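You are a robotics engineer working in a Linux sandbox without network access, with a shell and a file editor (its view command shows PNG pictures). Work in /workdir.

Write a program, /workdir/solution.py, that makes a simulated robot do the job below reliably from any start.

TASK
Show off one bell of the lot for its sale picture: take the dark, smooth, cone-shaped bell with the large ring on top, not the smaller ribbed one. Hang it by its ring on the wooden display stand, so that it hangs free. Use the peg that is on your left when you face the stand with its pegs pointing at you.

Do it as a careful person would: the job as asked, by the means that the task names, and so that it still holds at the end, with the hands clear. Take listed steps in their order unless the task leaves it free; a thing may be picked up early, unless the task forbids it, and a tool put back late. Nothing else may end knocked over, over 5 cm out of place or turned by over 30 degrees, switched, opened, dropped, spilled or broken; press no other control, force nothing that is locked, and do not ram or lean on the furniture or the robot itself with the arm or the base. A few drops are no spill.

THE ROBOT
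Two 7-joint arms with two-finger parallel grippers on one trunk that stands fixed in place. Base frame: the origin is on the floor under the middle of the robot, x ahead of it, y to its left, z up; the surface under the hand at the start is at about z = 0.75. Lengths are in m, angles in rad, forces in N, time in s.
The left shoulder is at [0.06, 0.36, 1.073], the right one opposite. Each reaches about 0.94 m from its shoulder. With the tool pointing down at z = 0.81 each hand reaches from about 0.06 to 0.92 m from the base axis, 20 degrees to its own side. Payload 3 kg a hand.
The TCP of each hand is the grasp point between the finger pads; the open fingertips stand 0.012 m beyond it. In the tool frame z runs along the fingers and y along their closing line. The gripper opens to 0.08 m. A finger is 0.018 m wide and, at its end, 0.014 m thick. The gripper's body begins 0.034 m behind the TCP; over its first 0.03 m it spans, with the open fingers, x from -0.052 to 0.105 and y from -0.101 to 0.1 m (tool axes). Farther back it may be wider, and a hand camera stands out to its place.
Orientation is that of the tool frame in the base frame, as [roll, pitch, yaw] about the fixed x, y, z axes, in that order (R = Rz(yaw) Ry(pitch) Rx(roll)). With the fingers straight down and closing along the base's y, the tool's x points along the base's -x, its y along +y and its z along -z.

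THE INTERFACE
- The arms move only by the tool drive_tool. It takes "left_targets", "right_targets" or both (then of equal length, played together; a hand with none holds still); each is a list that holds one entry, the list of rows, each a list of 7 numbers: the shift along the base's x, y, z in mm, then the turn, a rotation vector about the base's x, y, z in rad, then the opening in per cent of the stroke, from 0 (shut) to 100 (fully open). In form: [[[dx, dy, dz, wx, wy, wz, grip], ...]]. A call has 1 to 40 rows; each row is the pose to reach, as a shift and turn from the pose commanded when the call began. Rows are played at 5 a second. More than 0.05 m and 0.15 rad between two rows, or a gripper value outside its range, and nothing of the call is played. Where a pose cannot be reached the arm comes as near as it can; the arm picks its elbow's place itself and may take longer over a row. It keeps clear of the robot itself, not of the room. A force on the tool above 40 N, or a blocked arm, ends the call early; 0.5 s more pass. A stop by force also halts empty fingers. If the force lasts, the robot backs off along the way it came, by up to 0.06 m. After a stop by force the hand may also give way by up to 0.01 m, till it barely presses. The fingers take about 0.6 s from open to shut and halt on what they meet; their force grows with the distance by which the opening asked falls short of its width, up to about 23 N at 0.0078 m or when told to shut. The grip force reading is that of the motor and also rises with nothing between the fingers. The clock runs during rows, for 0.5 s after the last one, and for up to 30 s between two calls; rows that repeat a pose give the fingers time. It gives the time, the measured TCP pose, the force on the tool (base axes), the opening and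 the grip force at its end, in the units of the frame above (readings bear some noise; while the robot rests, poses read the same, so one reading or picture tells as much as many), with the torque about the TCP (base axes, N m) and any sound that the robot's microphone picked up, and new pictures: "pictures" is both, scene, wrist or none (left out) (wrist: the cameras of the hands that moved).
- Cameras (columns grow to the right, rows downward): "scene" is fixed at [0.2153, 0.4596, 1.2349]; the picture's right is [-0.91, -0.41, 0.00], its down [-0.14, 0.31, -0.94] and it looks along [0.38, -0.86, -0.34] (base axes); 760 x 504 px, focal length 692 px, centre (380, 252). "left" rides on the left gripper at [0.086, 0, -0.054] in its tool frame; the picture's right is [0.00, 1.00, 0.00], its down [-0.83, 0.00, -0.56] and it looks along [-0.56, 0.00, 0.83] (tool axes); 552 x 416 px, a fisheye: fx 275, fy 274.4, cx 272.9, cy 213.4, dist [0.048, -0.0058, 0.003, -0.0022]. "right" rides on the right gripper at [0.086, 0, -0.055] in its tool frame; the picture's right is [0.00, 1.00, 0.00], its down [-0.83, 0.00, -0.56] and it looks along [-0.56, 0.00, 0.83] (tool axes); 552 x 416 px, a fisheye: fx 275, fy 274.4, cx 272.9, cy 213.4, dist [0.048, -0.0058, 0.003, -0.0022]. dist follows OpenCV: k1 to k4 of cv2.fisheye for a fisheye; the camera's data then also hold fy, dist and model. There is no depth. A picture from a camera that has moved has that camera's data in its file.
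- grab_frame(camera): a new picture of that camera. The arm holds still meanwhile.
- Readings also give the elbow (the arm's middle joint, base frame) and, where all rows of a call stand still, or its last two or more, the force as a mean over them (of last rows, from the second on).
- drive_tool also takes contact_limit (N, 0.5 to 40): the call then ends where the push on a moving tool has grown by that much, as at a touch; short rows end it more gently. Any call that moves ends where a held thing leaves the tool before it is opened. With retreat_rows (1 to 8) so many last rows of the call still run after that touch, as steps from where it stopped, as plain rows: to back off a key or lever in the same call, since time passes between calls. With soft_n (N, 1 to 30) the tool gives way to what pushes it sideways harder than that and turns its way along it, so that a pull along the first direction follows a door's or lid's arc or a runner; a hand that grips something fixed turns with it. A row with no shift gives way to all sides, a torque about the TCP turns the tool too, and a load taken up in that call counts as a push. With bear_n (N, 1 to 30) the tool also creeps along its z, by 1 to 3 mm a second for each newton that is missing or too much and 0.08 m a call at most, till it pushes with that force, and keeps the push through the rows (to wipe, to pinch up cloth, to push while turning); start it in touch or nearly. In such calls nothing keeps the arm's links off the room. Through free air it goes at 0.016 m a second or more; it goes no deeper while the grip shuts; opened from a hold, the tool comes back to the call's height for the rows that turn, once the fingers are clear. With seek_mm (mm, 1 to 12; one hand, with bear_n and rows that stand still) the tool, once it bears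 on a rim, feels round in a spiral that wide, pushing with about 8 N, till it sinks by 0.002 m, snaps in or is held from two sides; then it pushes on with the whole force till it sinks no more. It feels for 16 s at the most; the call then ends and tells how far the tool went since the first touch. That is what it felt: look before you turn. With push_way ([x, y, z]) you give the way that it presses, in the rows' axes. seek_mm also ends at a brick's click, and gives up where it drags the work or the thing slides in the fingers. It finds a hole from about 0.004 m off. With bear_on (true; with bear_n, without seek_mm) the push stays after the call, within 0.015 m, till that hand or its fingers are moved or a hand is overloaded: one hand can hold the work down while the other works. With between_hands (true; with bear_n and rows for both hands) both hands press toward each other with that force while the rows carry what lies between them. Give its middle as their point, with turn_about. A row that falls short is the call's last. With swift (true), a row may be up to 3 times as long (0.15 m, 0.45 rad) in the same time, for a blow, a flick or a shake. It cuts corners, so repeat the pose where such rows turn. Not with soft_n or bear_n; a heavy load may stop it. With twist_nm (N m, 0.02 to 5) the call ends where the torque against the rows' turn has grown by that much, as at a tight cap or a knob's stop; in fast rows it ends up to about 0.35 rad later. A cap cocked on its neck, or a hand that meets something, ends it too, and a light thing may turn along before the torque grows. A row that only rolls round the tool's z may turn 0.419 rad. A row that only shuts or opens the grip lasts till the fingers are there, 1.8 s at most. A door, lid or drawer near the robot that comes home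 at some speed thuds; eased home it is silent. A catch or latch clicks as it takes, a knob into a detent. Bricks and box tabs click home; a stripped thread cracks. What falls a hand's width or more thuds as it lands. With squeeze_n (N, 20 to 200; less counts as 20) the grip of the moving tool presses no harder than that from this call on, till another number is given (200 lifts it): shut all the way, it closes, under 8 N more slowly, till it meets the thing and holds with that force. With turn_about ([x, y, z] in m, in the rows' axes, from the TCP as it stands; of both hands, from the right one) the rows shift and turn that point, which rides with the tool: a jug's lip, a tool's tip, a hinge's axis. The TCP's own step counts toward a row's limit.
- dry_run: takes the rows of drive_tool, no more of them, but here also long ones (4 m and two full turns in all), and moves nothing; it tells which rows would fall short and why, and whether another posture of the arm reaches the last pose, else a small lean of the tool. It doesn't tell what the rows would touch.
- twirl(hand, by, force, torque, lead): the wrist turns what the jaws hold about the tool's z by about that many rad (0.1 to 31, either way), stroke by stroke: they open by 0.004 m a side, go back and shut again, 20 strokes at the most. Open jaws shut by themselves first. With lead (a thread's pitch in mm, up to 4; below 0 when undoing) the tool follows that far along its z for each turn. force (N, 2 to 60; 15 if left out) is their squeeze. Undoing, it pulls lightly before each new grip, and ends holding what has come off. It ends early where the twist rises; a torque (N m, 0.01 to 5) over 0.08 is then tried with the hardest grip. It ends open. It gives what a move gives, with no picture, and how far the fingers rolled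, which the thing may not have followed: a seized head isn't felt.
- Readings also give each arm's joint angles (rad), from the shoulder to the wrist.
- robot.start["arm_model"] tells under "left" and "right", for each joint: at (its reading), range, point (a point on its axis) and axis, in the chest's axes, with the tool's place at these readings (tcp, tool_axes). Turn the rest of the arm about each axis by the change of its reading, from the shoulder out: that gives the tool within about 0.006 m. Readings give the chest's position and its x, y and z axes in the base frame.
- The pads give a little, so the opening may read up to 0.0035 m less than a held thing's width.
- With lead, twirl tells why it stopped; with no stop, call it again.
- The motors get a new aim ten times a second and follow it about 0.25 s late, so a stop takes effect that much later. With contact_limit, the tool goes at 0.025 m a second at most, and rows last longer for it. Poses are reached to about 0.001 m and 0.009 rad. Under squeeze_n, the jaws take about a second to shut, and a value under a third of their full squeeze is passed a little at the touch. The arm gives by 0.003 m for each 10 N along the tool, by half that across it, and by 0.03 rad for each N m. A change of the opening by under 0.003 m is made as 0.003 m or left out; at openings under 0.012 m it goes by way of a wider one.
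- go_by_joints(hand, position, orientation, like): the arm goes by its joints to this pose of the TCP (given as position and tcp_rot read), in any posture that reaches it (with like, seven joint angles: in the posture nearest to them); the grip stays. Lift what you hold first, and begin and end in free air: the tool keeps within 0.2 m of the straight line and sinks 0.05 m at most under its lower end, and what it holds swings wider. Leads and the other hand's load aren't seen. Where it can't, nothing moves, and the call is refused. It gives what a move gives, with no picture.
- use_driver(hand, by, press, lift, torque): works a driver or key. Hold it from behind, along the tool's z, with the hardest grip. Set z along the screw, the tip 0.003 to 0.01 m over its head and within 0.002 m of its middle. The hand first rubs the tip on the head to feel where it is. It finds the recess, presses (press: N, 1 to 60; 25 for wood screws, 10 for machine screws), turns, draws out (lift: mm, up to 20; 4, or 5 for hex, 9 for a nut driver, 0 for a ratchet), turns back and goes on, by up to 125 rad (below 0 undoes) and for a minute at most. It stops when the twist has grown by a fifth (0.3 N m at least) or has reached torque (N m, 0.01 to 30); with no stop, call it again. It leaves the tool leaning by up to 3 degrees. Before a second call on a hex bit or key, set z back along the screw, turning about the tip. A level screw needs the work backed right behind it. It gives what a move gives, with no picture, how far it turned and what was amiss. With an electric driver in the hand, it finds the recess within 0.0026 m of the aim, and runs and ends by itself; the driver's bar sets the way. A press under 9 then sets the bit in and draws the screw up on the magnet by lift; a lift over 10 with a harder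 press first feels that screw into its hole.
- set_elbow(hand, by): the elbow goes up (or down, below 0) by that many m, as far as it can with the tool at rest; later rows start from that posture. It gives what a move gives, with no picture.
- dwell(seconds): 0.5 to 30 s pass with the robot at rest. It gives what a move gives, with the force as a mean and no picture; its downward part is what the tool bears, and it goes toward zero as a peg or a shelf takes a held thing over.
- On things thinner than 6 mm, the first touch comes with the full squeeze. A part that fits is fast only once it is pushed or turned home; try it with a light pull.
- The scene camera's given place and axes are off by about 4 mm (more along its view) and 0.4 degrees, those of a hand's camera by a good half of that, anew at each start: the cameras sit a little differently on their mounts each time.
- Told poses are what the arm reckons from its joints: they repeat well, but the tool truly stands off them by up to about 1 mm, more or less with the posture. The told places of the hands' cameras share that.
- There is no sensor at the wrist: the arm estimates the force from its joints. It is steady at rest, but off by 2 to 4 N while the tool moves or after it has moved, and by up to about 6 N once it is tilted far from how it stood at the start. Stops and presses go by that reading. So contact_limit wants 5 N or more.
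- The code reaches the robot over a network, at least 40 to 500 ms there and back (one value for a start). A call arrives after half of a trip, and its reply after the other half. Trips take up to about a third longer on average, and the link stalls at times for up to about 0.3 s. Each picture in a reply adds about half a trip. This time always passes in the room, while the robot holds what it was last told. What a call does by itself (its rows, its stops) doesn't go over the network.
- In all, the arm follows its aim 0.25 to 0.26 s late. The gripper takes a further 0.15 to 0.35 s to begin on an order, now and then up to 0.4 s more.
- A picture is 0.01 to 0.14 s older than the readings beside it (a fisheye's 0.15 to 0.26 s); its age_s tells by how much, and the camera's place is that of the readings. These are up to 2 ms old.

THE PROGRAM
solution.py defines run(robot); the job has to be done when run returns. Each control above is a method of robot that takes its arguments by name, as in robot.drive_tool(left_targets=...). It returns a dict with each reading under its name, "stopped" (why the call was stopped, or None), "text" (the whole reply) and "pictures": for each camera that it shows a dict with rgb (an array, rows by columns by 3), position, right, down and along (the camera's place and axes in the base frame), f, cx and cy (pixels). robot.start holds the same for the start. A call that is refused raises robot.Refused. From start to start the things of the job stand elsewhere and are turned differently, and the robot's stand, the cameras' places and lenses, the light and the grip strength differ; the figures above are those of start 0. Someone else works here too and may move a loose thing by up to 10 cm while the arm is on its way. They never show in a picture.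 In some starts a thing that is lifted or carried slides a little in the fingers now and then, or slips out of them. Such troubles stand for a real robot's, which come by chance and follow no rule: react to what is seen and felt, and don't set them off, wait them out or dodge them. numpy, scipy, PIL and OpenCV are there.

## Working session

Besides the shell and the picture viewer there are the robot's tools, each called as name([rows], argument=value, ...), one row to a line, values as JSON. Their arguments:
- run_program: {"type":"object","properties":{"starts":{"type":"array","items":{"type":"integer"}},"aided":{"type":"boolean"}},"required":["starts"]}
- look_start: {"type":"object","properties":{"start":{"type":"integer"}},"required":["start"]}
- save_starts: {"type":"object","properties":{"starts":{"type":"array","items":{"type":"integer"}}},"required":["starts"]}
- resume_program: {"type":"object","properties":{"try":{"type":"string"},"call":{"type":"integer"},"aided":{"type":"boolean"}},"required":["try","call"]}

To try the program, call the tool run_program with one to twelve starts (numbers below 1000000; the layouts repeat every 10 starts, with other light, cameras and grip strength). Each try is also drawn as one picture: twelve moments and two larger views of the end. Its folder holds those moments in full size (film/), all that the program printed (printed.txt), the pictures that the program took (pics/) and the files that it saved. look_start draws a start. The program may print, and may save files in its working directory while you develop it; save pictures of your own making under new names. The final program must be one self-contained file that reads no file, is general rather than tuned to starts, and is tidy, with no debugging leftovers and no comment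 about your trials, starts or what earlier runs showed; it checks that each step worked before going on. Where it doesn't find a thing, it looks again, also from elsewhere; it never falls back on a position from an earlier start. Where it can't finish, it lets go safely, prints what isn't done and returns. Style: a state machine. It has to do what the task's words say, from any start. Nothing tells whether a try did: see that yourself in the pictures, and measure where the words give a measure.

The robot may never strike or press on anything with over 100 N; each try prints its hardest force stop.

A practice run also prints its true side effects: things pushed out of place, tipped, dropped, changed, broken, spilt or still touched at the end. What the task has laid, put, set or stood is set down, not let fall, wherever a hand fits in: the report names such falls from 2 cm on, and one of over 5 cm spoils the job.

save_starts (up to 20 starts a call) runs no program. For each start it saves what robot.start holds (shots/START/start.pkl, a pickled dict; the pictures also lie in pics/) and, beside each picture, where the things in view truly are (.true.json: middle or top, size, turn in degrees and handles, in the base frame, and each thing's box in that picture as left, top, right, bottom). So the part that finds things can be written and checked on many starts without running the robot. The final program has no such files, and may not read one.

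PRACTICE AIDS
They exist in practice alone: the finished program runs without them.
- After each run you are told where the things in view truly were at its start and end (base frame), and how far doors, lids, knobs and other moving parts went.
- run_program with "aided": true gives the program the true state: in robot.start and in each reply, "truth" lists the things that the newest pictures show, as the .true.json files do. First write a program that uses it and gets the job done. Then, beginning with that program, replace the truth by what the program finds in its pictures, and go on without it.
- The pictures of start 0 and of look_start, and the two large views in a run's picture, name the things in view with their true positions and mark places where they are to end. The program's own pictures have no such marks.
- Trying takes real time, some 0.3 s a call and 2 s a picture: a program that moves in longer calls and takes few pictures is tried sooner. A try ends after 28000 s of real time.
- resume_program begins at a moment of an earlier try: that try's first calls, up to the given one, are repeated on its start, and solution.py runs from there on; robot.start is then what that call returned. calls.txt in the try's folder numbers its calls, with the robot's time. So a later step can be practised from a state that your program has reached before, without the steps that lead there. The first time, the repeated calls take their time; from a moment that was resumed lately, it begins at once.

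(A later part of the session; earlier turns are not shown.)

```bash
cd /workdir && ls && cat build.sh && wc -l parts/*.py && cat parts/10_head.py parts/20_shapes.py
```

```text
build.sh
dev
parts
pics
runs
shots
solution.py
start0
tools_truth.py
#!/bin/sh
# build.sh [extra dev files...]: parts (+ extras) -> solution.py
cd /workdir && cat parts/*.py "$@" > solution.py && python -m py_compile solution.py && rm -rf __pycache__ && wc -l solution.py
   95 parts/10_head.py
  147 parts/20_shapes.py
  172 parts/30_view.py
  150 parts/40_find.py
   92 parts/50_map.py
  187 parts/60_arm.py
  325 parts/70_plan.py
  415 parts/80_job.py
 1583 total
"""Hang the ring-top bell by its ring on the left peg of the display stand.

The hand cameras fit outline models of the bell and the stand, and carve a
height map of everything else. The ring is pinched edge to edge, which leaves
its hole free, and is threaded onto the peg. A bell that lies on its side is
first taken by its rim and stood up. Lengths are in m, angles in rad.
"""
import contextlib
import functools
import itertools
import math
from collections import namedtuple
from enum import Enum, auto

import cv2
import numpy as np
from scipy import ndimage
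from scipy.interpolate import PchipInterpolator
from scipy.spatial.transform import Rotation

TABLE_Z = 0.75
FREE_Z = 1.04                         # a tool at this height clears all that is on the table
WORK_LO = np.array([0.14, -0.90])     # the part of the table that is mapped
WORK_HI = np.array([1.24, 0.90])
STROKE = 0.08                         # the gripper's full opening
FINGERTIP = 0.012                     # how far the fingertips stand beyond the TCP
LEAST_HELD_WIDTH = 0.0012
X, Y, Z = np.eye(3)


# ---------------------------------------------------------------- geometry

def unit(v):
    return v / (np.linalg.norm(v, axis=-1, keepdims=True) + 1e-12)


def turn(vector):
    """The rotation matrix of a rotation vector."""
    return cv2.Rodrigues(np.asarray(vector, float))[0]


def turn_vector(matrix):
    return Rotation.from_matrix(matrix).as_rotvec()


def angle_between(a, b):
    return math.acos(float(np.clip(unit(a) @ unit(b), -1, 1)))


class Pose:
    """A rigid placement: origin p, and axes in the columns of R."""

    def __init__(self, p=(0, 0, 0), R=np.eye(3)):
        self.p = np.array(p, float)
        self.R = np.array(R, float)

    def __matmul__(self, other):
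        return Pose(self.apply(other.p), self.R @ other.R)

    def apply(self, points):
        return points @ self.R.T + self.p

    def local(self, points):
        return (points - self.p) @ self.R

    def inverse(self):
        return Pose(-self.p @ self.R, self.R.T)

    def shifted(self, shift):
        return Pose(self.p + shift, self.R)

    def turned(self, vector, about):
        R = turn(vector)
        return Pose(about + R @ (self.p - about), R @ self.R)


def rays_hit_boxes(eye, rays, boxes, length=np.inf):
    """Which rays from eye pass through any of the boxes (low and high corner) within length."""
    inverse = 1 / np.where(np.abs(rays) < 1e-9, 1e-9, rays)
    hit = np.zeros(rays.shape[:-1], bool)
    for low, high in boxes:
        a, b = (low - eye) * inverse, (high - eye) * inverse
        hit |= np.maximum(np.minimum(a, b).max(-1), 0) < np.minimum(np.maximum(a, b).min(-1), length)
    return hit


def distance_to_boxes(points, boxes):
    """Signed distance from each point to the nearest box."""
    best = np.full(points.shape[:-1], np.inf)
    for low, high in boxes:
        d = np.maximum(low - points, points - high)
        best = np.minimum(best, np.linalg.norm(np.maximum(d, 0), axis=-1) + np.minimum(d.max(-1), 0))
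    return best


# ------------------------------------------------------------------ shapes

class Shape:
    """A solid given by grids of surface points with normals, of which outlines are taken."""

    def __init__(self, patches, spacing):
        """patches: (part number, points, normals). Outline points lie about spacing apart."""
        points, normals, parts, links = [], [], [], []
        for part, grid, grid_normals in patches:
            index = sum(map(len, points)) + np.arange(grid.size // 3).reshape(grid.shape[:2])
            links += [np.stack(pair, -1).reshape(-1, 2)
                      for pair in ((index[:-1], index[1:]), (index[:, :-1], index[:, 1:]))]
            points.append(grid.reshape(-1, 3))
            normals.append(np.broadcast_to(grid_normals, grid.shape).reshape(-1, 3))
            parts.append(np.full(index.size, part))
        self.points, self.normals, self.parts, self.links = map(np.concatenate, (points, normals, parts, links))
        keys = np.c_[np.floor(self.points / spacing), np.round(self.normals * 0.8), self.parts]
        self.cells = np.unique(keys.astype(int), axis=0, return_inverse=True)[1].ravel()

    def outline(self, eye, gap):
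        """Points, outward normals and part numbers of the outline seen from eye.

        A point counts only where the background shows at gap outside it.
        """
        slant = np.einsum("ij,ij->i", self.points - eye, self.normals)
        links = self.links[slant[self.links[:, 0]] * slant[self.links[:, 1]] < 0]
        a, b = links[np.unique(self.cells[links[:, 0]], return_index=True)[1]].T
        share = (slant[a] / (slant[a] - slant[b]))[:, None]
        points = self.points[a] + share * (self.points[b] - self.points[a])
        normals = unit(self.normals[a] + share * (self.normals[b] - self.normals[a]))
        clear = ~self.blocks(eye, points + gap * normals)
        return points[clear], normals[clear], self.parts[a][clear]


class Bell(Shape):
    """Origin in the middle of the mouth, z toward the ring, x through the ring's hole."""

    CONE, RING, HOLE = range(3)
    HEIGHTS = np.array([0, 0.5, 1.5, 3, 6, 9, 12, 16, 20, 25, 29, 33]) / 1000
    RADII = np.array([13.6, 14.2, 14.5, 14.4, 13.2, 11.2, 9.2, 7.0, 5.3, 3.7, 2.6, 1.6]) / 1000
    RING_MIDDLE = np.array([0, 0, 0.0396])
    RING_RADIUS = 0.0060
    WIRE_RADIUS = 0.0013
    RIM_MIDDLE = np.array([0, 0, 0.002])
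    BODY_MIDDLE = np.array([0, 0, 0.009])
    LYING_TILT = math.radians(107)

    def __init__(self):
        profile = PchipInterpolator(self.HEIGHTS, self.RADII)
        z = np.r_[np.linspace(0, 0.006, 8, endpoint=False), np.linspace(0.006, self.HEIGHTS[-1], 20)]
        lip = np.linspace(-1.55, -math.atan(profile(0, 1)), 3, endpoint=False)
        rise = np.r_[lip, -np.arctan(profile(z, 1))][:, None, None]
        z = np.r_[np.zeros_like(lip), z][:, None, None]
        a = np.linspace(0, 2 * math.pi, 57)[:, None]
        out = np.cos(a) * X + np.sin(a) * Y
        patches = [(self.CONE, profile(z) * out + z * Z, np.cos(rise) * out + np.sin(rise) * Z)]
        out = np.cos(a[::2]) * Y + np.sin(a[::2]) * Z
        half = np.linspace(-1.5, 1.5, 7)[:, None, None]
        for part, side in ((self.RING, 1), (self.HOLE, -1)):
            normals = side * np.cos(half) * out + np.sin(half) * X
            patches.append((part, self.RING_MIDDLE + self.RING_RADIUS * out + self.WIRE_RADIUS * normals, normals))
        super().__init__(patches, 0.0016)

    def distance(self, points):
        """Approximate signed distance to the bell."""
        x, y, z = np.moveaxis(points, -1, 0)
        side = 0.9 * (np.hypot(x, y) - np.interp(z, self.HEIGHTS, self.RADII))
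        cone = np.maximum(side, np.maximum(-z, z - self.HEIGHTS[-1]))
        ring = np.hypot(np.hypot(y, z - self.RING_MIDDLE[2]) - self.RING_RADIUS, x) - self.WIRE_RADIUS
        return np.minimum(cone, ring)

    def blocks(self, eye, targets):
        """Which lines of sight from eye through the targets meet the bell."""
        rays = unit(targets - eye)
        steps = (rays @ (0.02 * Z - eye))[:, None] + np.arange(-0.027, 0.0271, 0.0018)
        return (self.distance(eye + steps[..., None] * rays[:, None]) < 0).any(1)

    def upright(self, spot, yaw):
        return Pose(spot, turn(yaw * Z))

    def lying(self, spot, heading):
        """On its rim and ring, with its body over spot and its ring toward heading."""
        R = turn(heading * Z) @ turn(self.LYING_TILT * Y)
        return Pose(spot - R @ self.BODY_MIDDLE * [1, 1, 0] - (self.points @ R[2]).min() * Z, R)


class Stand(Shape):
    """Origin under the middle of the base, x along the bar; the pegs point along -y."""

    BASE, POST, BAR = range(3)
    BOXES = np.array([[[-0.080, -0.050, 0.000], [0.080, 0.050, 0.017]],
                      [[-0.008, 0.023, 0.017], [0.008, 0.037, 0.178]],
                      [[-0.080, 0.023, 0.178], [0.080, 0.037, 0.198]]])
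    BEVEL = 0.0028
    # Who faces the pegs looks along +y, and so has -x on the left.
    PEG_ROOT = np.array([-0.050, 0.0230, 0.1872])
    PEG_TIP = np.array([-0.050, -0.0263, 0.1922])
    PEG_RADIUS = 0.0011
    PEG_BOXES = np.array([[[x - 0.002, -0.027, 0.185], [x + 0.002, 0.023, 0.194]] for x in (-0.05, 0.05)])
    SOLIDS = np.vstack([BOXES, PEG_BOXES])

    def __init__(self):
        patches = []
        arc = np.linspace(0, math.pi / 2, 5)[:, None, None]
        for part, (low, high) in enumerate(self.BOXES):
            middle, half = (low + high) / 2, (high - low) / 2 - self.BEVEL
            for k, si, sj in itertools.product(range(3), (-1, 1), (-1, 1)):
                along, a, b = np.roll(np.eye(3), -k, axis=0)
                steps = np.linspace(-1, 1, int(half[k] / 0.002) + 2)[:, None] * half[k] * along
                normals = np.cos(arc) * si * a + np.sin(arc) * sj * b
                patches.append((part, middle + half * (si * a + sj * b) + steps + self.BEVEL * normals, normals))
        super().__init__(patches, 0.004)

    def blocks(self, eye, targets):
        """Which lines of sight from eye through the targets meet the stand."""
        return rays_hit_boxes(eye, targets - eye, self.BOXES + [[0.001], [-0.001]])

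    def peg_point(self, depth):
        """The point of the left peg's axis at that depth from its tip toward the bar."""
        return self.PEG_TIP + np.multiply.outer(depth, unit(self.PEG_ROOT - self.PEG_TIP))


BELL = Bell()
STAND = Stand()


def finger_boxes(width):
    """Both fingers as boxes in the tool frame."""
    boxes = []
    for half_x, inner, outer, low, high in ((0.009, 0.0, 0.015, -0.008, 0.012),
                                            (0.010, 0.006, 0.021, -0.020, -0.008),
                                            (0.011, 0.002, 0.027, -0.034, -0.020)):
        for side in (-1, 1):
            y = sorted([side * (width / 2 + inner), side * (width / 2 + outer)])
            boxes.append([[-half_x, y[0], low], [half_x, y[1], high]])
    return np.array(boxes)


PALM_BOXES = np.array([[[-0.018, -0.101, -0.056], [0.018, 0.101, -0.034]],
                       [[-0.027, -0.103, -0.102], [0.027, 0.103, -0.056]]])
FITTING_BOXES = np.array([[[-0.052, -0.017, -0.092], [-0.027, 0.017, -0.049]],     # box on the back
                          [[0.027, -0.007, -0.092], [0.072, 0.007, -0.064]],       # camera strut
                          [[0.072, -0.014, -0.082], [0.109, 0.014, -0.044]],       # camera
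                          [[-0.045, -0.045, -0.160], [0.045, 0.045, -0.102]],      # flange
                          [[0.000, -0.030, -0.140], [0.065, 0.030, -0.102]]])
```

```bash
cd /workdir && cat parts/30_view.py parts/40_find.py
```

```text
# ---------------------------------------------------------------- pictures

class View:
    """A picture with its camera.

    mount is the camera's correction (shift and turn in its own axes); all
    views of one camera share it. tool and width tell where the fingers are.
    """

    def __init__(self, picture, mount, tool=None, width=0.0):
        u, _, vt = np.linalg.svd(np.array([picture["right"], picture["down"], picture["along"]], float).T)
        self.told = Pose(picture["position"], u @ vt)
        self.mount, self.tool, self.width = mount, tool, width
        self.focal = np.array([picture["f"], picture.get("fy", picture["f"])], float)
        self.middle = np.array([picture["cx"], picture["cy"]], float) - 0.5
        self.dist = np.array(picture["dist"], float) if picture.get("model") == "fisheye" else None
        rgb = picture["rgb"].astype(np.float32)
        self.size = np.array(rgb.shape[1::-1])
        self.usable = self.usable_pixels()
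        self.rgb = rgb / self.table_white(rgb)
        self.grey = self.rgb @ np.float32([0.5, 0.35, 0.15])
        red, green, blue = np.moveaxis(cv2.GaussianBlur(self.rgb, (0, 0), 0.9), -1, 0)
        light = (red + green + blue) / 3
        redness = (red - green) / (light + 0.05)
        self.wood = ramp(redness, 0.05, 0.13) * ramp(light, 0.70, 0.55) * ramp(green - blue, 0.14, 0.08)
        self.dark = ramp(self.grey, 0.55, 0.25) * (1 - 0.8 * ramp(red - green, 0.03, 0.07))
        self.brass = np.minimum(red, green * 1.15) - blue
        self.bare = self.bare_depth()

    @property
    def camera(self):
        return self.told @ Pose(self.mount[:3], turn(self.mount[3:]))

    def project(self, points):
        q = self.camera.local(points)
        side = np.hypot(q[..., 0], q[..., 1]) + 1e-12
        angle = np.minimum(np.arctan2(side, q[..., 2]), 1.45)
        if self.dist is None:
            radius = np.tan(angle)
        else:
            radius = angle * np.polyval(np.r_[self.dist[::-1], 1], angle * angle)
        return q[..., :2] * (radius / side)[..., None] * self.focal + self.middle

    def sample(self, image, pixels, outside=0.0):
        """Interpolated values of image at the pixels."""
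        return ndimage.map_coordinates(image, [pixels[..., 1], pixels[..., 0]], order=1, cval=outside,
                                       output=np.float32)

    def lookup(self, image, pixels):
        """Values of image at the nearest pixels; the picture's rim stands for all beyond it."""
        index = np.clip(pixels + 0.5, 0, self.size - 1).astype(np.int32)
        return image[index[..., 1], index[..., 0]]

    def usable_pixels(self):
        """Pixels that show the room, not the lens's dark corners or the hand itself."""
        columns, rows = self.size
        mask = np.zeros((rows, columns), np.uint8)
        mask[2:-2, 2:-2] = 1
        if self.tool is None:
            return mask > 0
        u, v = np.meshgrid(np.arange(columns), np.arange(rows))
        mask[np.hypot((u - self.middle[0]) / self.focal[0], (v - self.middle[1]) / self.focal[1]) > 1.08] = 0
        room = mask.copy()
        for box in finger_boxes(self.width):
            corners = np.array(list(itertools.product(*box.T)))
            cv2.fillConvexPoly(mask, cv2.convexHull(self.project(self.tool.apply(corners)).astype(np.int32)), 0)
        brim = np.array([[-0.017, y, -0.034] for y in np.linspace(-0.11, 0.11, 23)])
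        brim = self.project(self.tool.apply(brim))
        below = [[brim[-1, 0], 2 * rows], [brim[0, 0], 2 * rows]]
        cv2.fillPoly(mask, [np.vstack([brim, below]).astype(np.int32)], 0)
        return (cv2.erode(mask, np.ones((7, 7), np.uint8)) & room) > 0

    def bare_depth(self):
        """How many pixels each pixel lies within the bare white table; highlights don't count."""
        rgb = cv2.blur(self.rgb, (3, 3))
        grey = cv2.GaussianBlur(self.grey, (0, 0), 0.6)
        white = (grey > 0.62) & (np.ptp(rgb, axis=-1) < 0.075 * rgb.mean(-1))
        white &= grey > 0.88 * cv2.morphologyEx(grey, cv2.MORPH_CLOSE, disc(3))
        return cv2.distanceTransform(cv2.morphologyEx(np.uint8(white), cv2.MORPH_OPEN, disc(2)), cv2.DIST_L2, 3)

    def table_white(self, rgb):
        """The colour of the white table in this picture."""
        pixels = rgb[::3, ::3][self.usable[::3, ::3]]
        light = pixels.min(1)
        low, high = np.percentile(light, [60, 90])
        return np.maximum(np.median(pixels[(light >= low) & (light <= high)], axis=0), 20)


def disc(radius):
    return np.uint8(np.hypot(*np.mgrid[-radius:radius + 1, -radius:radius + 1]) <= radius + 0.3)


def ramp(value, zero, one):
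    return np.clip((value - zero) / (one - zero), 0, 1)


# ----------------------------------------------------------- outline fitting

Edges = namedtuple("Edges", "points normals scale offset strength parts")
Fit = namedtuple("Fit", "pose support seen")


def find_edges(view, shape, pose, reach, hidden=None):
    """Seek the step from dark to lighter across the shape's outline, within reach pixels."""
    eye = view.camera.p
    pixel = np.linalg.norm(pose.p - eye) / view.focal[0]
    points, normals, parts = shape.outline(pose.local(eye), max(0.0008, 1.2 * pixel))
    points, normals = pose.apply(points), normals @ pose.R.T
    keep = view.lookup(view.usable, view.project(points))
    if hidden is not None:
        keep &= ~hidden(view, points)
    points, normals, parts = points[keep], normals[keep], parts[keep]
    scale = view.focal[0] / np.linalg.norm(points - eye, axis=1)
    start = view.project(points)
    across = view.project(points + normals / scale[:, None]) - start
    steps = np.arange(-reach - 1.5, reach + 1.6, 0.5)
    line = view.sample(view.grey, start[:, None] + steps[:, None] * across[:, None], 0.5)
    rise, inside, steps = line[:, 4:] - line[:, :-4], line[:, :-4], steps[2:-2]
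    contrast = rise / (inside + 0.15)
    peak = (rise[:, 1:-1] >= rise[:, 2:]) & (rise[:, 1:-1] > rise[:, :-2])
    merit = peak * np.minimum(contrast[:, 1:-1], 1.0) * np.exp(-0.5 * (steps[1:-1] / reach) ** 2)
    rows, best = np.arange(len(points)), merit.argmax(1) + 1
    before, top, after = rise[rows, best - 1], rise[rows, best], rise[rows, best + 1]
    offset = steps[best] + 0.25 * np.clip((after - before) / (2 * top - before - after + 1e-6), -1, 1)
    strength = ramp(contrast[rows, best], 0.08, 0.30) * (merit.max(1, initial=0) > 0)
    return Edges(points, normals, scale, offset, strength, parts)


def fit_pose(shape, pose, views, spread, reaches, hidden=None, calibrate=False):
    """Move a shape's pose onto its outline in the views.

    spread holds how far the pose is trusted: three shifts and three turns
    along the base's axes. With calibrate, the views' shared camera mount is
    corrected too. The result tells, for each part of the shape, the share of
    the visible outline that lies on an edge and the number of points seen.
    """
    start, mount, swell = pose, views[0].mount, 0.0
    mount_spread = np.array([0.003] * 3 + [0.005] * 3) if calibrate else np.full(6, 1e-9)
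    trust = 1 / np.r_[spread, mount_spread, 0.2] ** 2
    for reach in reaches:
        rows, offsets, weights = [], [], []
        for view in views:
            e, camera = find_edges(view, shape, pose, reach, hidden), view.camera
            rows.append(np.c_[e.normals, np.cross(e.points - pose.p, e.normals), -e.normals @ camera.R,
                              -np.cross(e.points - camera.p, e.normals) @ camera.R, 1 / e.scale]
                        * e.scale[:, None])
            offsets.append(e.offset - swell)
            weights.append(e.strength)
        rows, offsets, weights = np.vstack(rows), np.concatenate(offsets), np.concatenate(weights)
        drift = np.r_[pose.p - start.p, turn_vector(pose.R @ start.R.T), mount * calibrate, swell]
        step = np.zeros(13)
        for softness in (max(0.6, reach / 2), max(0.5, reach / 4), max(0.4, reach / 5)):
            w = weights / (1 + ((offsets - rows @ step) / softness) ** 2) / (2 * softness) ** 2
            step = np.linalg.solve(rows.T @ (rows * w[:, None]) + np.diag(trust),
                                   rows.T @ (w * offsets) - trust * drift)
        pose = Pose(pose.p + step[:3], turn(step[3:6]) @ pose.R)
        swell += step[12]
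        if calibrate:
            mount += step[6:12]
    return judge(shape, pose, views, hidden)


def judge(shape, pose, views, hidden=None):
    on_edge, seen = np.zeros(3), np.zeros(3)
    for view in views:
        e = find_edges(view, shape, pose, 2.5, hidden)
        allowed = np.maximum(1.0, 0.0007 * e.scale)
        on_edge += np.bincount(e.parts, e.strength * ramp(np.abs(e.offset) / allowed, 1.5, 0.8), 3)
        seen += np.bincount(e.parts, minlength=3)
    return Fit(pose, on_edge / np.maximum(seen, 1), seen)


# ---------------------------------------------------------- finding things

def table_grid(cell):
    """Cell middles over the mapped part of the table, indexed by x, then y."""
    xs, ys = (np.arange(low + cell / 2, high, cell) for low, high in zip(WORK_LO, WORK_HI))
    return np.stack(np.meshgrid(xs, ys, [0.0], indexing="ij"), -1)[:, :, 0]


def mean_over_views(views, images, points, unseen):
    """The mean of the images at points, over the views that show them."""
    total, count = np.full(points.shape[:-1], 0.1 * unseen), np.full(points.shape[:-1], 0.1)
    for view, image in zip(views, images):
        pixels = view.project(points)
        shown = view.lookup(view.usable, pixels)
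        total += shown * view.lookup(image, pixels)
        count += shown
    return (total / count).astype(np.float32)


def peg_support(stand, views):
    """The share of the left peg along which some view shows a thin line of brass."""
    points = stand.apply(STAND.peg_point(np.linspace(0.003, 0.040, 12)))
    best = np.zeros(len(points))
    for view in views:
        across = unit(np.cross(points - view.camera.p, points[-1] - points[0]))
        pixels = view.project(points + np.multiply.outer(np.arange(-4, 5) / 1000, across))
        brass = view.sample(view.brass, pixels)
        ridge = brass[3:6].max(0) - np.maximum(brass[0], brass[-1])
        best = np.maximum(best, ramp(ridge, 0.02, 0.06) * view.lookup(view.usable, pixels[4]))
    return best.mean()


def stand_support(fit):
    return float(fit.support @ fit.seen / max(fit.seen.sum(), 60))


def find_stand(views):
    """Match the base and the bar to the wood in the views. Gives a rough Fit, or None."""
    cell = 0.005
    grid = table_grid(cell)
    base, bar = STAND.BOXES[STAND.BASE], STAND.BOXES[STAND.BAR]
    woods = [view.wood for view in views]
    low = mean_over_views(views, woods, grid + (TABLE_Z + base[1, 2]) * Z, 0.3)
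    high = mean_over_views(views, woods, grid + (TABLE_Z + bar[:, 2].mean()) * Z, 0.3)
    steps = np.arange(-24, 25) * cell
    around = np.stack(np.meshgrid(steps, steps, [0.0], indexing="ij"), -1)[:, :, 0]
    guesses = []
    for yaw in np.radians(np.arange(0, 360, 5)):
        score = 0
        for image, box in ((low, base), (high, bar)):
            distance = distance_to_boxes(around @ turn(yaw * Z) + box[:, 2].mean() * Z, [box])
            inside, outside = distance < 0, (distance > 0.008) & (distance < 0.025)
            score += cv2.filter2D(image, -1, np.float32(inside / inside.sum() - 0.7 * outside / outside.sum()))
        index = np.unravel_index(score.argmax(), score.shape)
        guesses.append((score[index], Pose(grid[index] + TABLE_Z * Z, turn(yaw * Z))))
    guesses.sort(key=lambda guess: -guess[0])
    fits = [fit_pose(STAND, pose, views, [0.01, 0.01, 0.003, 0.003, 0.003, 0.1], (8, 5, 3))
            for score, pose in guesses[:3] if score > 0.9]
    return max(fits, key=stand_support, default=None)


def behind_stand(stand):
    """A test for which points the stand hides from a view."""
    def hidden(view, points):
        eye = stand.local(view.camera.p)
        return rays_hit_boxes(eye, stand.local(points) - eye, STAND.BOXES - [0, 0, 0.002], 1)
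    return hidden


def bell_score(fit):
    """From 0 to 1: how well both the cone and its large ring are borne out."""
    cone = fit.support[BELL.CONE] * min(1, fit.seen[BELL.CONE] / 30)
    ring = fit.support[1:] @ fit.seen[1:] / max(fit.seen[1:].sum(), 12)
    return math.sqrt(cone * ring)


def held_score(fit):
    """Like bell_score, for a bell that is known to be near and whose ring may be hidden."""
    return float(fit.support @ fit.seen / max(fit.seen.sum(), 50))


def floor_under(points, stand):
    on_base = (np.abs(stand.local(points)[..., :2]) < STAND.BOXES[STAND.BASE, 1, :2]).all(-1)
    return TABLE_Z + on_base * STAND.BOXES[STAND.BASE, 1, 2]


def dark_spots(views, table):
    """Places on the table where something dark of about the bell's size is."""
    cell = 0.003
    grid = table_grid(cell)
    grid[..., 2] = floor_under(grid, table.stand)
    dark = mean_over_views(views, [view.dark for view in views], grid + 0.01 * Z, 0.0)
    radius = np.hypot(*np.mgrid[-8:9, -8:9]) * cell
    disc, band = np.float32(radius < 0.008), np.float32((radius > 0.019) & (radius < 0.025))
    inner, outer = (cv2.filter2D(dark, -1, kernel / kernel.sum()) for kernel in (disc, band))
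    merit = (inner - outer) * (inner > 0.45) * table.at(table.top, grid)
    peaks = (merit > 0.3) & (merit == ndimage.maximum_filter(merit, 5))
    return grid[peaks][np.argsort(-merit[peaks])][:30]


def views_of(point, views, hidden, count):
    """The nearest views that show point."""
    points = point + 0.012 * np.vstack([np.eye(3), -np.eye(3)])
    showing = [view for view in views
               if (view.lookup(view.usable, view.project(points)) & ~hidden(view, points)).mean() > 0.8]
    return sorted(showing, key=lambda view: np.linalg.norm(view.camera.p - point))[:count]


def match_outline(poses, shifts, views):
    """The bell's poses, each at the shift at which it matches the views best; the best first."""
    matches = []
    for pose in poses:
        score = np.zeros(len(shifts))
        for view in views:
            eye, middle = view.camera.p, pose.apply(BELL.BODY_MIDDLE)
            gap = max(0.0014, 1.3 * np.linalg.norm(middle - eye) / view.focal[0])
            points, normals, parts = BELL.outline(pose.local(eye), gap)
            inset = np.where(parts == BELL.CONE, gap, BELL.WIRE_RADIUS)[:, None]
            moves = (view.project(middle + shifts) - view.project(middle))[:, None]
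            inside, outside = (view.project(pose.apply(p)) + moves
                               for p in (points - inset * normals, points + gap * normals))
            shown = view.lookup(view.usable, outside)
            inside, outside = view.lookup(view.grey, inside), view.lookup(view.grey, outside)
            edge = ramp((outside - inside) / (inside + 0.15), 0.05, 0.7)
            score += np.where(shown, edge, 0.3).mean(1)
        matches.append((score.max(), pose.shifted(shifts[score.argmax()])))
    return [pose for _, pose in sorted(matches, key=lambda match: -match[0])]


def bell_at(spot, views, stand):
    """The best Fit of a standing or lying bell about a spot on the table, or None if it is out of view."""
    hidden = behind_stand(stand)
    views = views_of(spot + 0.012 * Z, views, hidden, 4)
    if not views:
        return None
    shifts = np.array([[x, y, 0] for x in range(-4, 5) for y in range(-4, 5)]) * 0.0018
    standing = [BELL.upright(spot, yaw) for yaw in np.radians(np.arange(0, 180, 30))]
    lying = [BELL.lying(spot, heading) for heading in np.radians(np.arange(0, 360, 15))]
    fits = [fit_pose(BELL, pose, views, [0.004, 0.004, 0.002, tilt, tilt, 0.4], (3, 2.5, 2), hidden)
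            for poses, tilt in ((standing, 0.03), (lying, 0.15))
            for pose in match_outline(poses, shifts, views[:2])[:2]]
    return max(fits, key=bell_score)


def bell_candidates(views, table):
    """Fits of the bell to all dark spots, the likeliest first."""
    fits = [bell_at(spot, views, table.stand) for spot in dark_spots(views, table)]
    return sorted((fit for fit in fits if fit), key=bell_score, reverse=True)
```

```bash
cd /workdir && cat parts/50_map.py parts/60_arm.py
```

```text
# -------------------------------------------------------------- height map

class TableMap:
    """The height of all that stands on the table but the stand and the bell.

    Space is free where a view looks through it onto the white table.
    """

    CELL = 0.004
    LAYERS = np.arange(0.003, 0.24, 0.005)
    VOTES = 9       # only so many of the newest views count, since things may be moved
    SLACK = 0.0032  # how far from a thing's outline a line of sight must pass
    WALL = 10.0

    def __init__(self, views, stand, bell=None):
        self.stand = stand
        self.grid = table_grid(self.CELL) + TABLE_Z * Z
        bare = mean_over_views(views, [view.bare > 0 for view in views], self.grid, 0.0) > 0.55
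        self.top = self.table_area(bare)
        rim = self.grid[self.top & ~ndimage.binary_erosion(self.top)]
        self.on_table = ndimage.binary_erosion(self.top, disc(4))
        heights = self.carve([(view, self.table_in_view(view, rim)) for view in views[::-1]], bell)
        self.room = ndimage.distance_transform_edt(self.on_table & bare & (heights == 0)) * self.CELL
        heights[~self.on_table & (self.grid[..., 0] > rim[:, 0].mean())] = self.LAYERS[-1]
        heights[self.grid[..., 0] > rim[:, 0].max() - 0.01] = self.WALL
        self.clutter = np.float32(np.where(heights > 0, TABLE_Z + heights, 0))
        self.skyline = np.float32(TABLE_Z + heights)
        inside = stand.local(self.grid)[..., :2]
        for low, high in STAND.SOLIDS:
            under = ((inside > low[:2] - self.CELL) & (inside < high[:2] + self.CELL)).all(-1)
            self.skyline[under] = np.maximum(self.skyline[under], TABLE_Z + high[2])
        self.grown = {}

    @staticmethod
    def table_area(bare):
        """The cells within the hull of the largest white area."""
        regions, _ = ndimage.label(ndimage.binary_opening(bare, disc(2)))
        largest = regions == 1 + np.bincount(regions[regions > 0] - 1).argmax()
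        hull = cv2.convexHull(np.argwhere(largest)[:, ::-1].astype(np.int32))
        return cv2.fillConvexPoly(np.zeros(bare.shape, np.uint8), hull, 1) > 0

    @staticmethod
    def table_in_view(view, rim):
        """The pixels whose lines of sight end on the table."""
        middle = rim.mean(0)
        rim = rim[np.argsort(np.arctan2(*(rim - middle).T[:2]))]
        mask = cv2.fillPoly(np.zeros(view.usable.shape, np.uint8), [view.project(rim).astype(np.int32)], 1)
        return view.usable & (mask > 0)

    def solid(self, points, evidence, bell):
        """Which of the points no view shows to be free."""
        left, votes = np.arange(len(points)), np.zeros(len(points), int)
        for view, on_table in evidence:
            pixels = view.project(points[left])
            counts = view.lookup(on_table, pixels) & (votes[left] < self.VOTES)
            votes[left] += counts
            pixel = np.linalg.norm(points[left] - view.camera.p, axis=1) / view.focal[0]
            left = left[~(counts & ((view.lookup(view.bare, pixels) - 0.5) * pixel > self.SLACK))]
        left = left[distance_to_boxes(self.stand.local(points[left]), STAND.SOLIDS) > 0.009]
        if bell is not None:
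            left = left[BELL.distance(bell.local(points[left])) > 0.006]
        solid = np.zeros(len(points), bool)
        solid[left] = True
        return solid

    def carve(self, evidence, bell):
        """Heights of the solid columns, with what overhangs beside them."""
        footed = np.zeros_like(self.on_table)
        footed[self.on_table] = self.solid(self.grid[self.on_table] + self.LAYERS[0] * Z, evidence, bell)
        near = ndimage.binary_dilation(footed, disc(4)) & self.on_table
        voxels = self.grid[near][:, None] + self.LAYERS[:, None] * Z
        solid = self.solid(voxels.reshape(-1, 3), evidence, bell).reshape(voxels.shape[:2])
        stacked = np.zeros(near.shape, np.float32)
        bridged = footed[near][:, None] & ndimage.maximum_filter1d(solid, 5)
        stacked[near] = ((np.logical_and.accumulate(bridged, 1) & solid) * self.LAYERS).max(1)
        solid &= self.LAYERS <= cv2.dilate(stacked, disc(4))[near][:, None]
        heights = np.zeros(near.shape)
        heights[near] = (solid * (self.LAYERS + 0.002)).max(1)
        return heights

    def at(self, image, points):
        index = np.clip((points[..., :2] - WORK_LO) / self.CELL, 0, np.array(image.shape) - 1).astype(int)
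        return image[index[..., 0], index[..., 1]]

    def above(self, points, aside, everything=False):
        """How high each point is above the clutter within aside of it, or above the stand and the table too."""
        key = round(aside / self.CELL), everything
        if key not in self.grown:
            self.grown[key] = cv2.dilate(self.skyline if everything else self.clutter, disc(key[0]))
        return points[..., 2] - self.at(self.grown[key], points)


# -------------------------------------------------------------------- arms

class Blocked(Exception):
    """A move met something or fell short."""


class Dropped(Exception):
    """The bell left the fingers."""


def tool_axes(yaw, lean=(0, 0, 0)):
    """Fingers down and camera toward the robot, then turned by yaw and by the level vector lean."""
    return turn(lean) @ turn(yaw * Z) @ np.diag([-1.0, 1.0, -1.0])


def yaw_and_lean(R):
    lean = unit(np.cross(R[:, 2], Z)) * angle_between(R[:, 2], -Z)
    back = turn(-lean) @ -R[:, 0]
    return math.atan2(back[1], back[0]), lean


def wrap(angle, middle=0.0):
    return (angle - middle + math.pi) % (2 * math.pi) - math.pi + middle


def line(a, b, step=0.04, spin=None):
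    """Poses from a (left out) to b; of the ways to turn, the one whose yaw is nearest to spin."""
    (yaw_a, lean_a), (yaw_b, lean_b) = yaw_and_lean(a.R), yaw_and_lean(b.R)
    spin = wrap(yaw_b - yaw_a, spin or 0.0)
    swing = math.hypot(spin, np.linalg.norm(lean_b - lean_a))
    count = max(1, math.ceil(max(np.linalg.norm(b.p - a.p) / step, swing / 0.11)))
    return [Pose(a.p + t * (b.p - a.p), tool_axes(yaw_a + t * spin, lean_a + t * (lean_b - lean_a)))
            for t in np.arange(1, count + 1) / count]


class Arm:
    """One arm: its kinematics, its moves and its hand camera."""

    STRETCHED_ELBOW = 0.47
    LINK_RADIUS = 0.055

    def __init__(self, robot, side, readings):
        self.robot, self.side, self.readings = robot, side, readings
        self.sign = 1 if side == "left" else -1
        model = readings["arm_model"][side]
        chest = Pose(readings["chest position"], np.transpose(readings["chest axes"]))
        self.zero = np.array(model["at"])
        self.zero_tool = self.pose
        self.pivots = chest.apply(np.array(model["point"]))
        self.axes = unit(np.array(model["axis"]) @ chest.R.T)
        self.low, self.high = np.transpose(model["range"])
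        self.shoulder = self.pivots[0]
        self.rest = Pose([0.36, 0.45 * self.sign, 1.12], tool_axes(0))
        self.mount = np.zeros(6)
        self.calibrated = False
        self.opening = STROKE
        self.holding = False

    @property
    def pose(self):
        angles = self.readings[self.side + "_tcp_rot"]
        return Pose(self.readings[self.side + "_position"], Rotation.from_euler("xyz", angles).as_matrix())

    @property
    def joints(self):
        return np.array(self.readings[self.side + "_joint angles"])

    @property
    def width(self):
        return self.readings[self.side + "_grip_width"]

    def span(self, points):
        """Level distance from the shoulder."""
        return np.linalg.norm(points[..., :2] - self.shoulder[:2], axis=-1)

    def bearing(self, point):
        return math.atan2(point[1] - self.shoulder[1], point[0] - self.shoulder[0])

    def chain(self, joints):
        """For rows of joint angles: the joints' pivots and axes, and the tool's place and axes."""
        R, p = np.tile(np.eye(3), (len(joints), 1, 1)), np.zeros((len(joints), 3))
        pivots, axes = [], []
        for pivot, axis, angles in zip(self.pivots, self.axes, (joints - self.zero).T):
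            pivots.append(R @ pivot + p)
            axes.append(R @ axis)
            R = R @ Rotation.from_rotvec(np.outer(angles, axis)).as_matrix()
            p = pivots[-1] - R @ pivot
        return np.stack(pivots, 1), np.stack(axes, 1), R @ self.zero_tool.p + p, R @ self.zero_tool.R

    def solve(self, poses):
        """Elbow-up joint angles for the poses, and which of them are reached with room to spare."""
        places, frames = np.array([t.p for t in poses]), np.array([t.R for t in poses])
        bearings = np.array([self.bearing(t.p - 0.2 * t.R[:, 2]) for t in poses])
        yaws = np.array([yaw_and_lean(t.R)[0] for t in poses])
        joints = np.tile([0.0, 0.4, 0.0, 1.6, 0.0, 1.14, 0.0], (len(poses), 1))
        joints[:, 0] = -self.sign * bearings
        joints[:, 6] = wrap(self.sign * (yaws - bearings), (self.low[6] + self.high[6]) / 2)
        joints, reached = self.descend(joints, places, frames, 18)
        return joints, reached & self.within_range(joints, 0.17)

    def descend(self, joints, places, frames, rounds):
        """Take the tool to the places and frames by the least turns of the joints."""
        for _ in range(rounds):
            pivots, axes, p, R = self.chain(joints)
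            error = np.c_[places - p, 0.3 * turn_vector(frames @ R.transpose(0, 2, 1))]
            rates = np.concatenate([np.cross(axes, p[:, None] - pivots), 0.3 * axes], axis=2)
            step = rates @ np.linalg.solve(rates.transpose(0, 2, 1) @ rates + 1e-4 * np.eye(6), error[..., None])
            joints = joints + step[..., 0] / np.maximum(1, np.abs(step).max(1) / 0.3)
        return joints, np.abs(error).max(1) < 0.002

    def within_range(self, joints, reserve):
        inside = ((joints > self.low + reserve) & (joints < self.high - reserve)).all(1)
        return inside & (joints[:, 3] > self.STRETCHED_ELBOW + reserve)

    def predict(self, poses):
        """The joint angles along poses from where the arm is, or None if it can't follow them."""
        path = [self.joints[None]]
        for pose in poses:
            joints, reached = self.descend(path[-1], pose.p[None], pose.R[None], 3)
            if not (reached & self.within_range(joints, 0.02))[0]:
                return None
            path.append(joints)
        return np.vstack(path[1:])

    def spin(self, a, joints_a, b, joints_b):
        """About how far the hand yaws between two poses if its wrist stays within its range."""
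        return self.sign * (joints_b[6] - joints_a[6]) + self.bearing(b.p) - self.bearing(a.p)

    def links(self, joints):
        """Middles of balls of LINK_RADIUS that fill the forearm and the wrist."""
        pivots, axes, _, frames = self.chain(joints)
        elbow, wrist, last = pivots[:, 3], pivots[:, 5], pivots[:, 6]
        corner = last + frames[:, :, 2] * ((wrist - last) * frames[:, :, 2]).sum(1, keepdims=True)
        forearm = [wrist + t * (elbow - wrist) for t in np.linspace(0, 1, 9)]
        sides = [ball + way * 0.06 * axes[:, 5] for ball in forearm[:4] for way in (-1, 1)]
        return np.stack(forearm + sides + [corner, (corner + wrist) / 2], 1)

    def play(self, rows, **options):
        rows = [[float(v) for v in row] + [100 * self.opening / STROKE] for row in rows]
        reply = self.robot.drive_tool(**{self.side + "_targets": [rows]}, **options)
        self.readings.update(reply)
        if self.holding and self.width < LEAST_HELD_WIDTH:
            self.holding = False
            raise Dropped("the bell slipped out of the fingers")
        if reply["stopped"]:
            raise Blocked(reply["stopped"])

    def follow(self, poses, **options):
        """Drive the tool through closely spaced poses."""
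        while poses:
            start, rows = self.pose, []
            for pose in poses[:36]:
                rows.append(np.r_[1000 * (pose.p - start.p), turn_vector(pose.R @ start.R.T)])
                if np.linalg.norm(rows[-1][3:]) > 1.6:
                    break
            self.play(rows + rows[-1:], **options)
            goal, poses = poses[len(rows) - 1], poses[len(rows):]
            askew = np.linalg.norm(turn_vector(goal.R @ self.pose.R.T))
            if np.linalg.norm(goal.p - self.pose.p) > 0.005 or askew > 0.025:
                raise Blocked("the arm fell short of its aim")

    def move(self, pose, step=0.04, **options):
        """Drive the tool straight to pose."""
        spin = self.spin(self.pose, self.joints, pose, self.solve([pose])[0][0])
        near = np.linalg.norm(turn_vector(pose.R @ self.pose.R.T)) < 0.2
        self.follow(line(self.pose, pose, step, 0.0 if near else spin), **options)

    def set_fingers(self, opening):
        self.opening = opening
        self.holding = False
        self.play(np.zeros((6, 6)), squeeze_n=20)

    def raise_elbow(self):
        """Bring the elbow back up where it has swung out to a side."""
        joints, reached = self.solve([self.pose])
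        heights = self.chain(np.vstack([joints, self.joints]))[0][:, 3, 2]
        if reached[0] and heights[0] - heights[1] > 0.03:
            self.readings.update(self.robot.set_elbow(hand=self.side, by=float(heights[0] - heights[1])))

    def wait(self, seconds):
        self.readings.update(self.robot.dwell(seconds=seconds))

    def look(self):
        picture = self.robot.grab_frame(camera=self.side)["pictures"][self.side]
        return View(picture, self.mount, self.pose, self.width)
```

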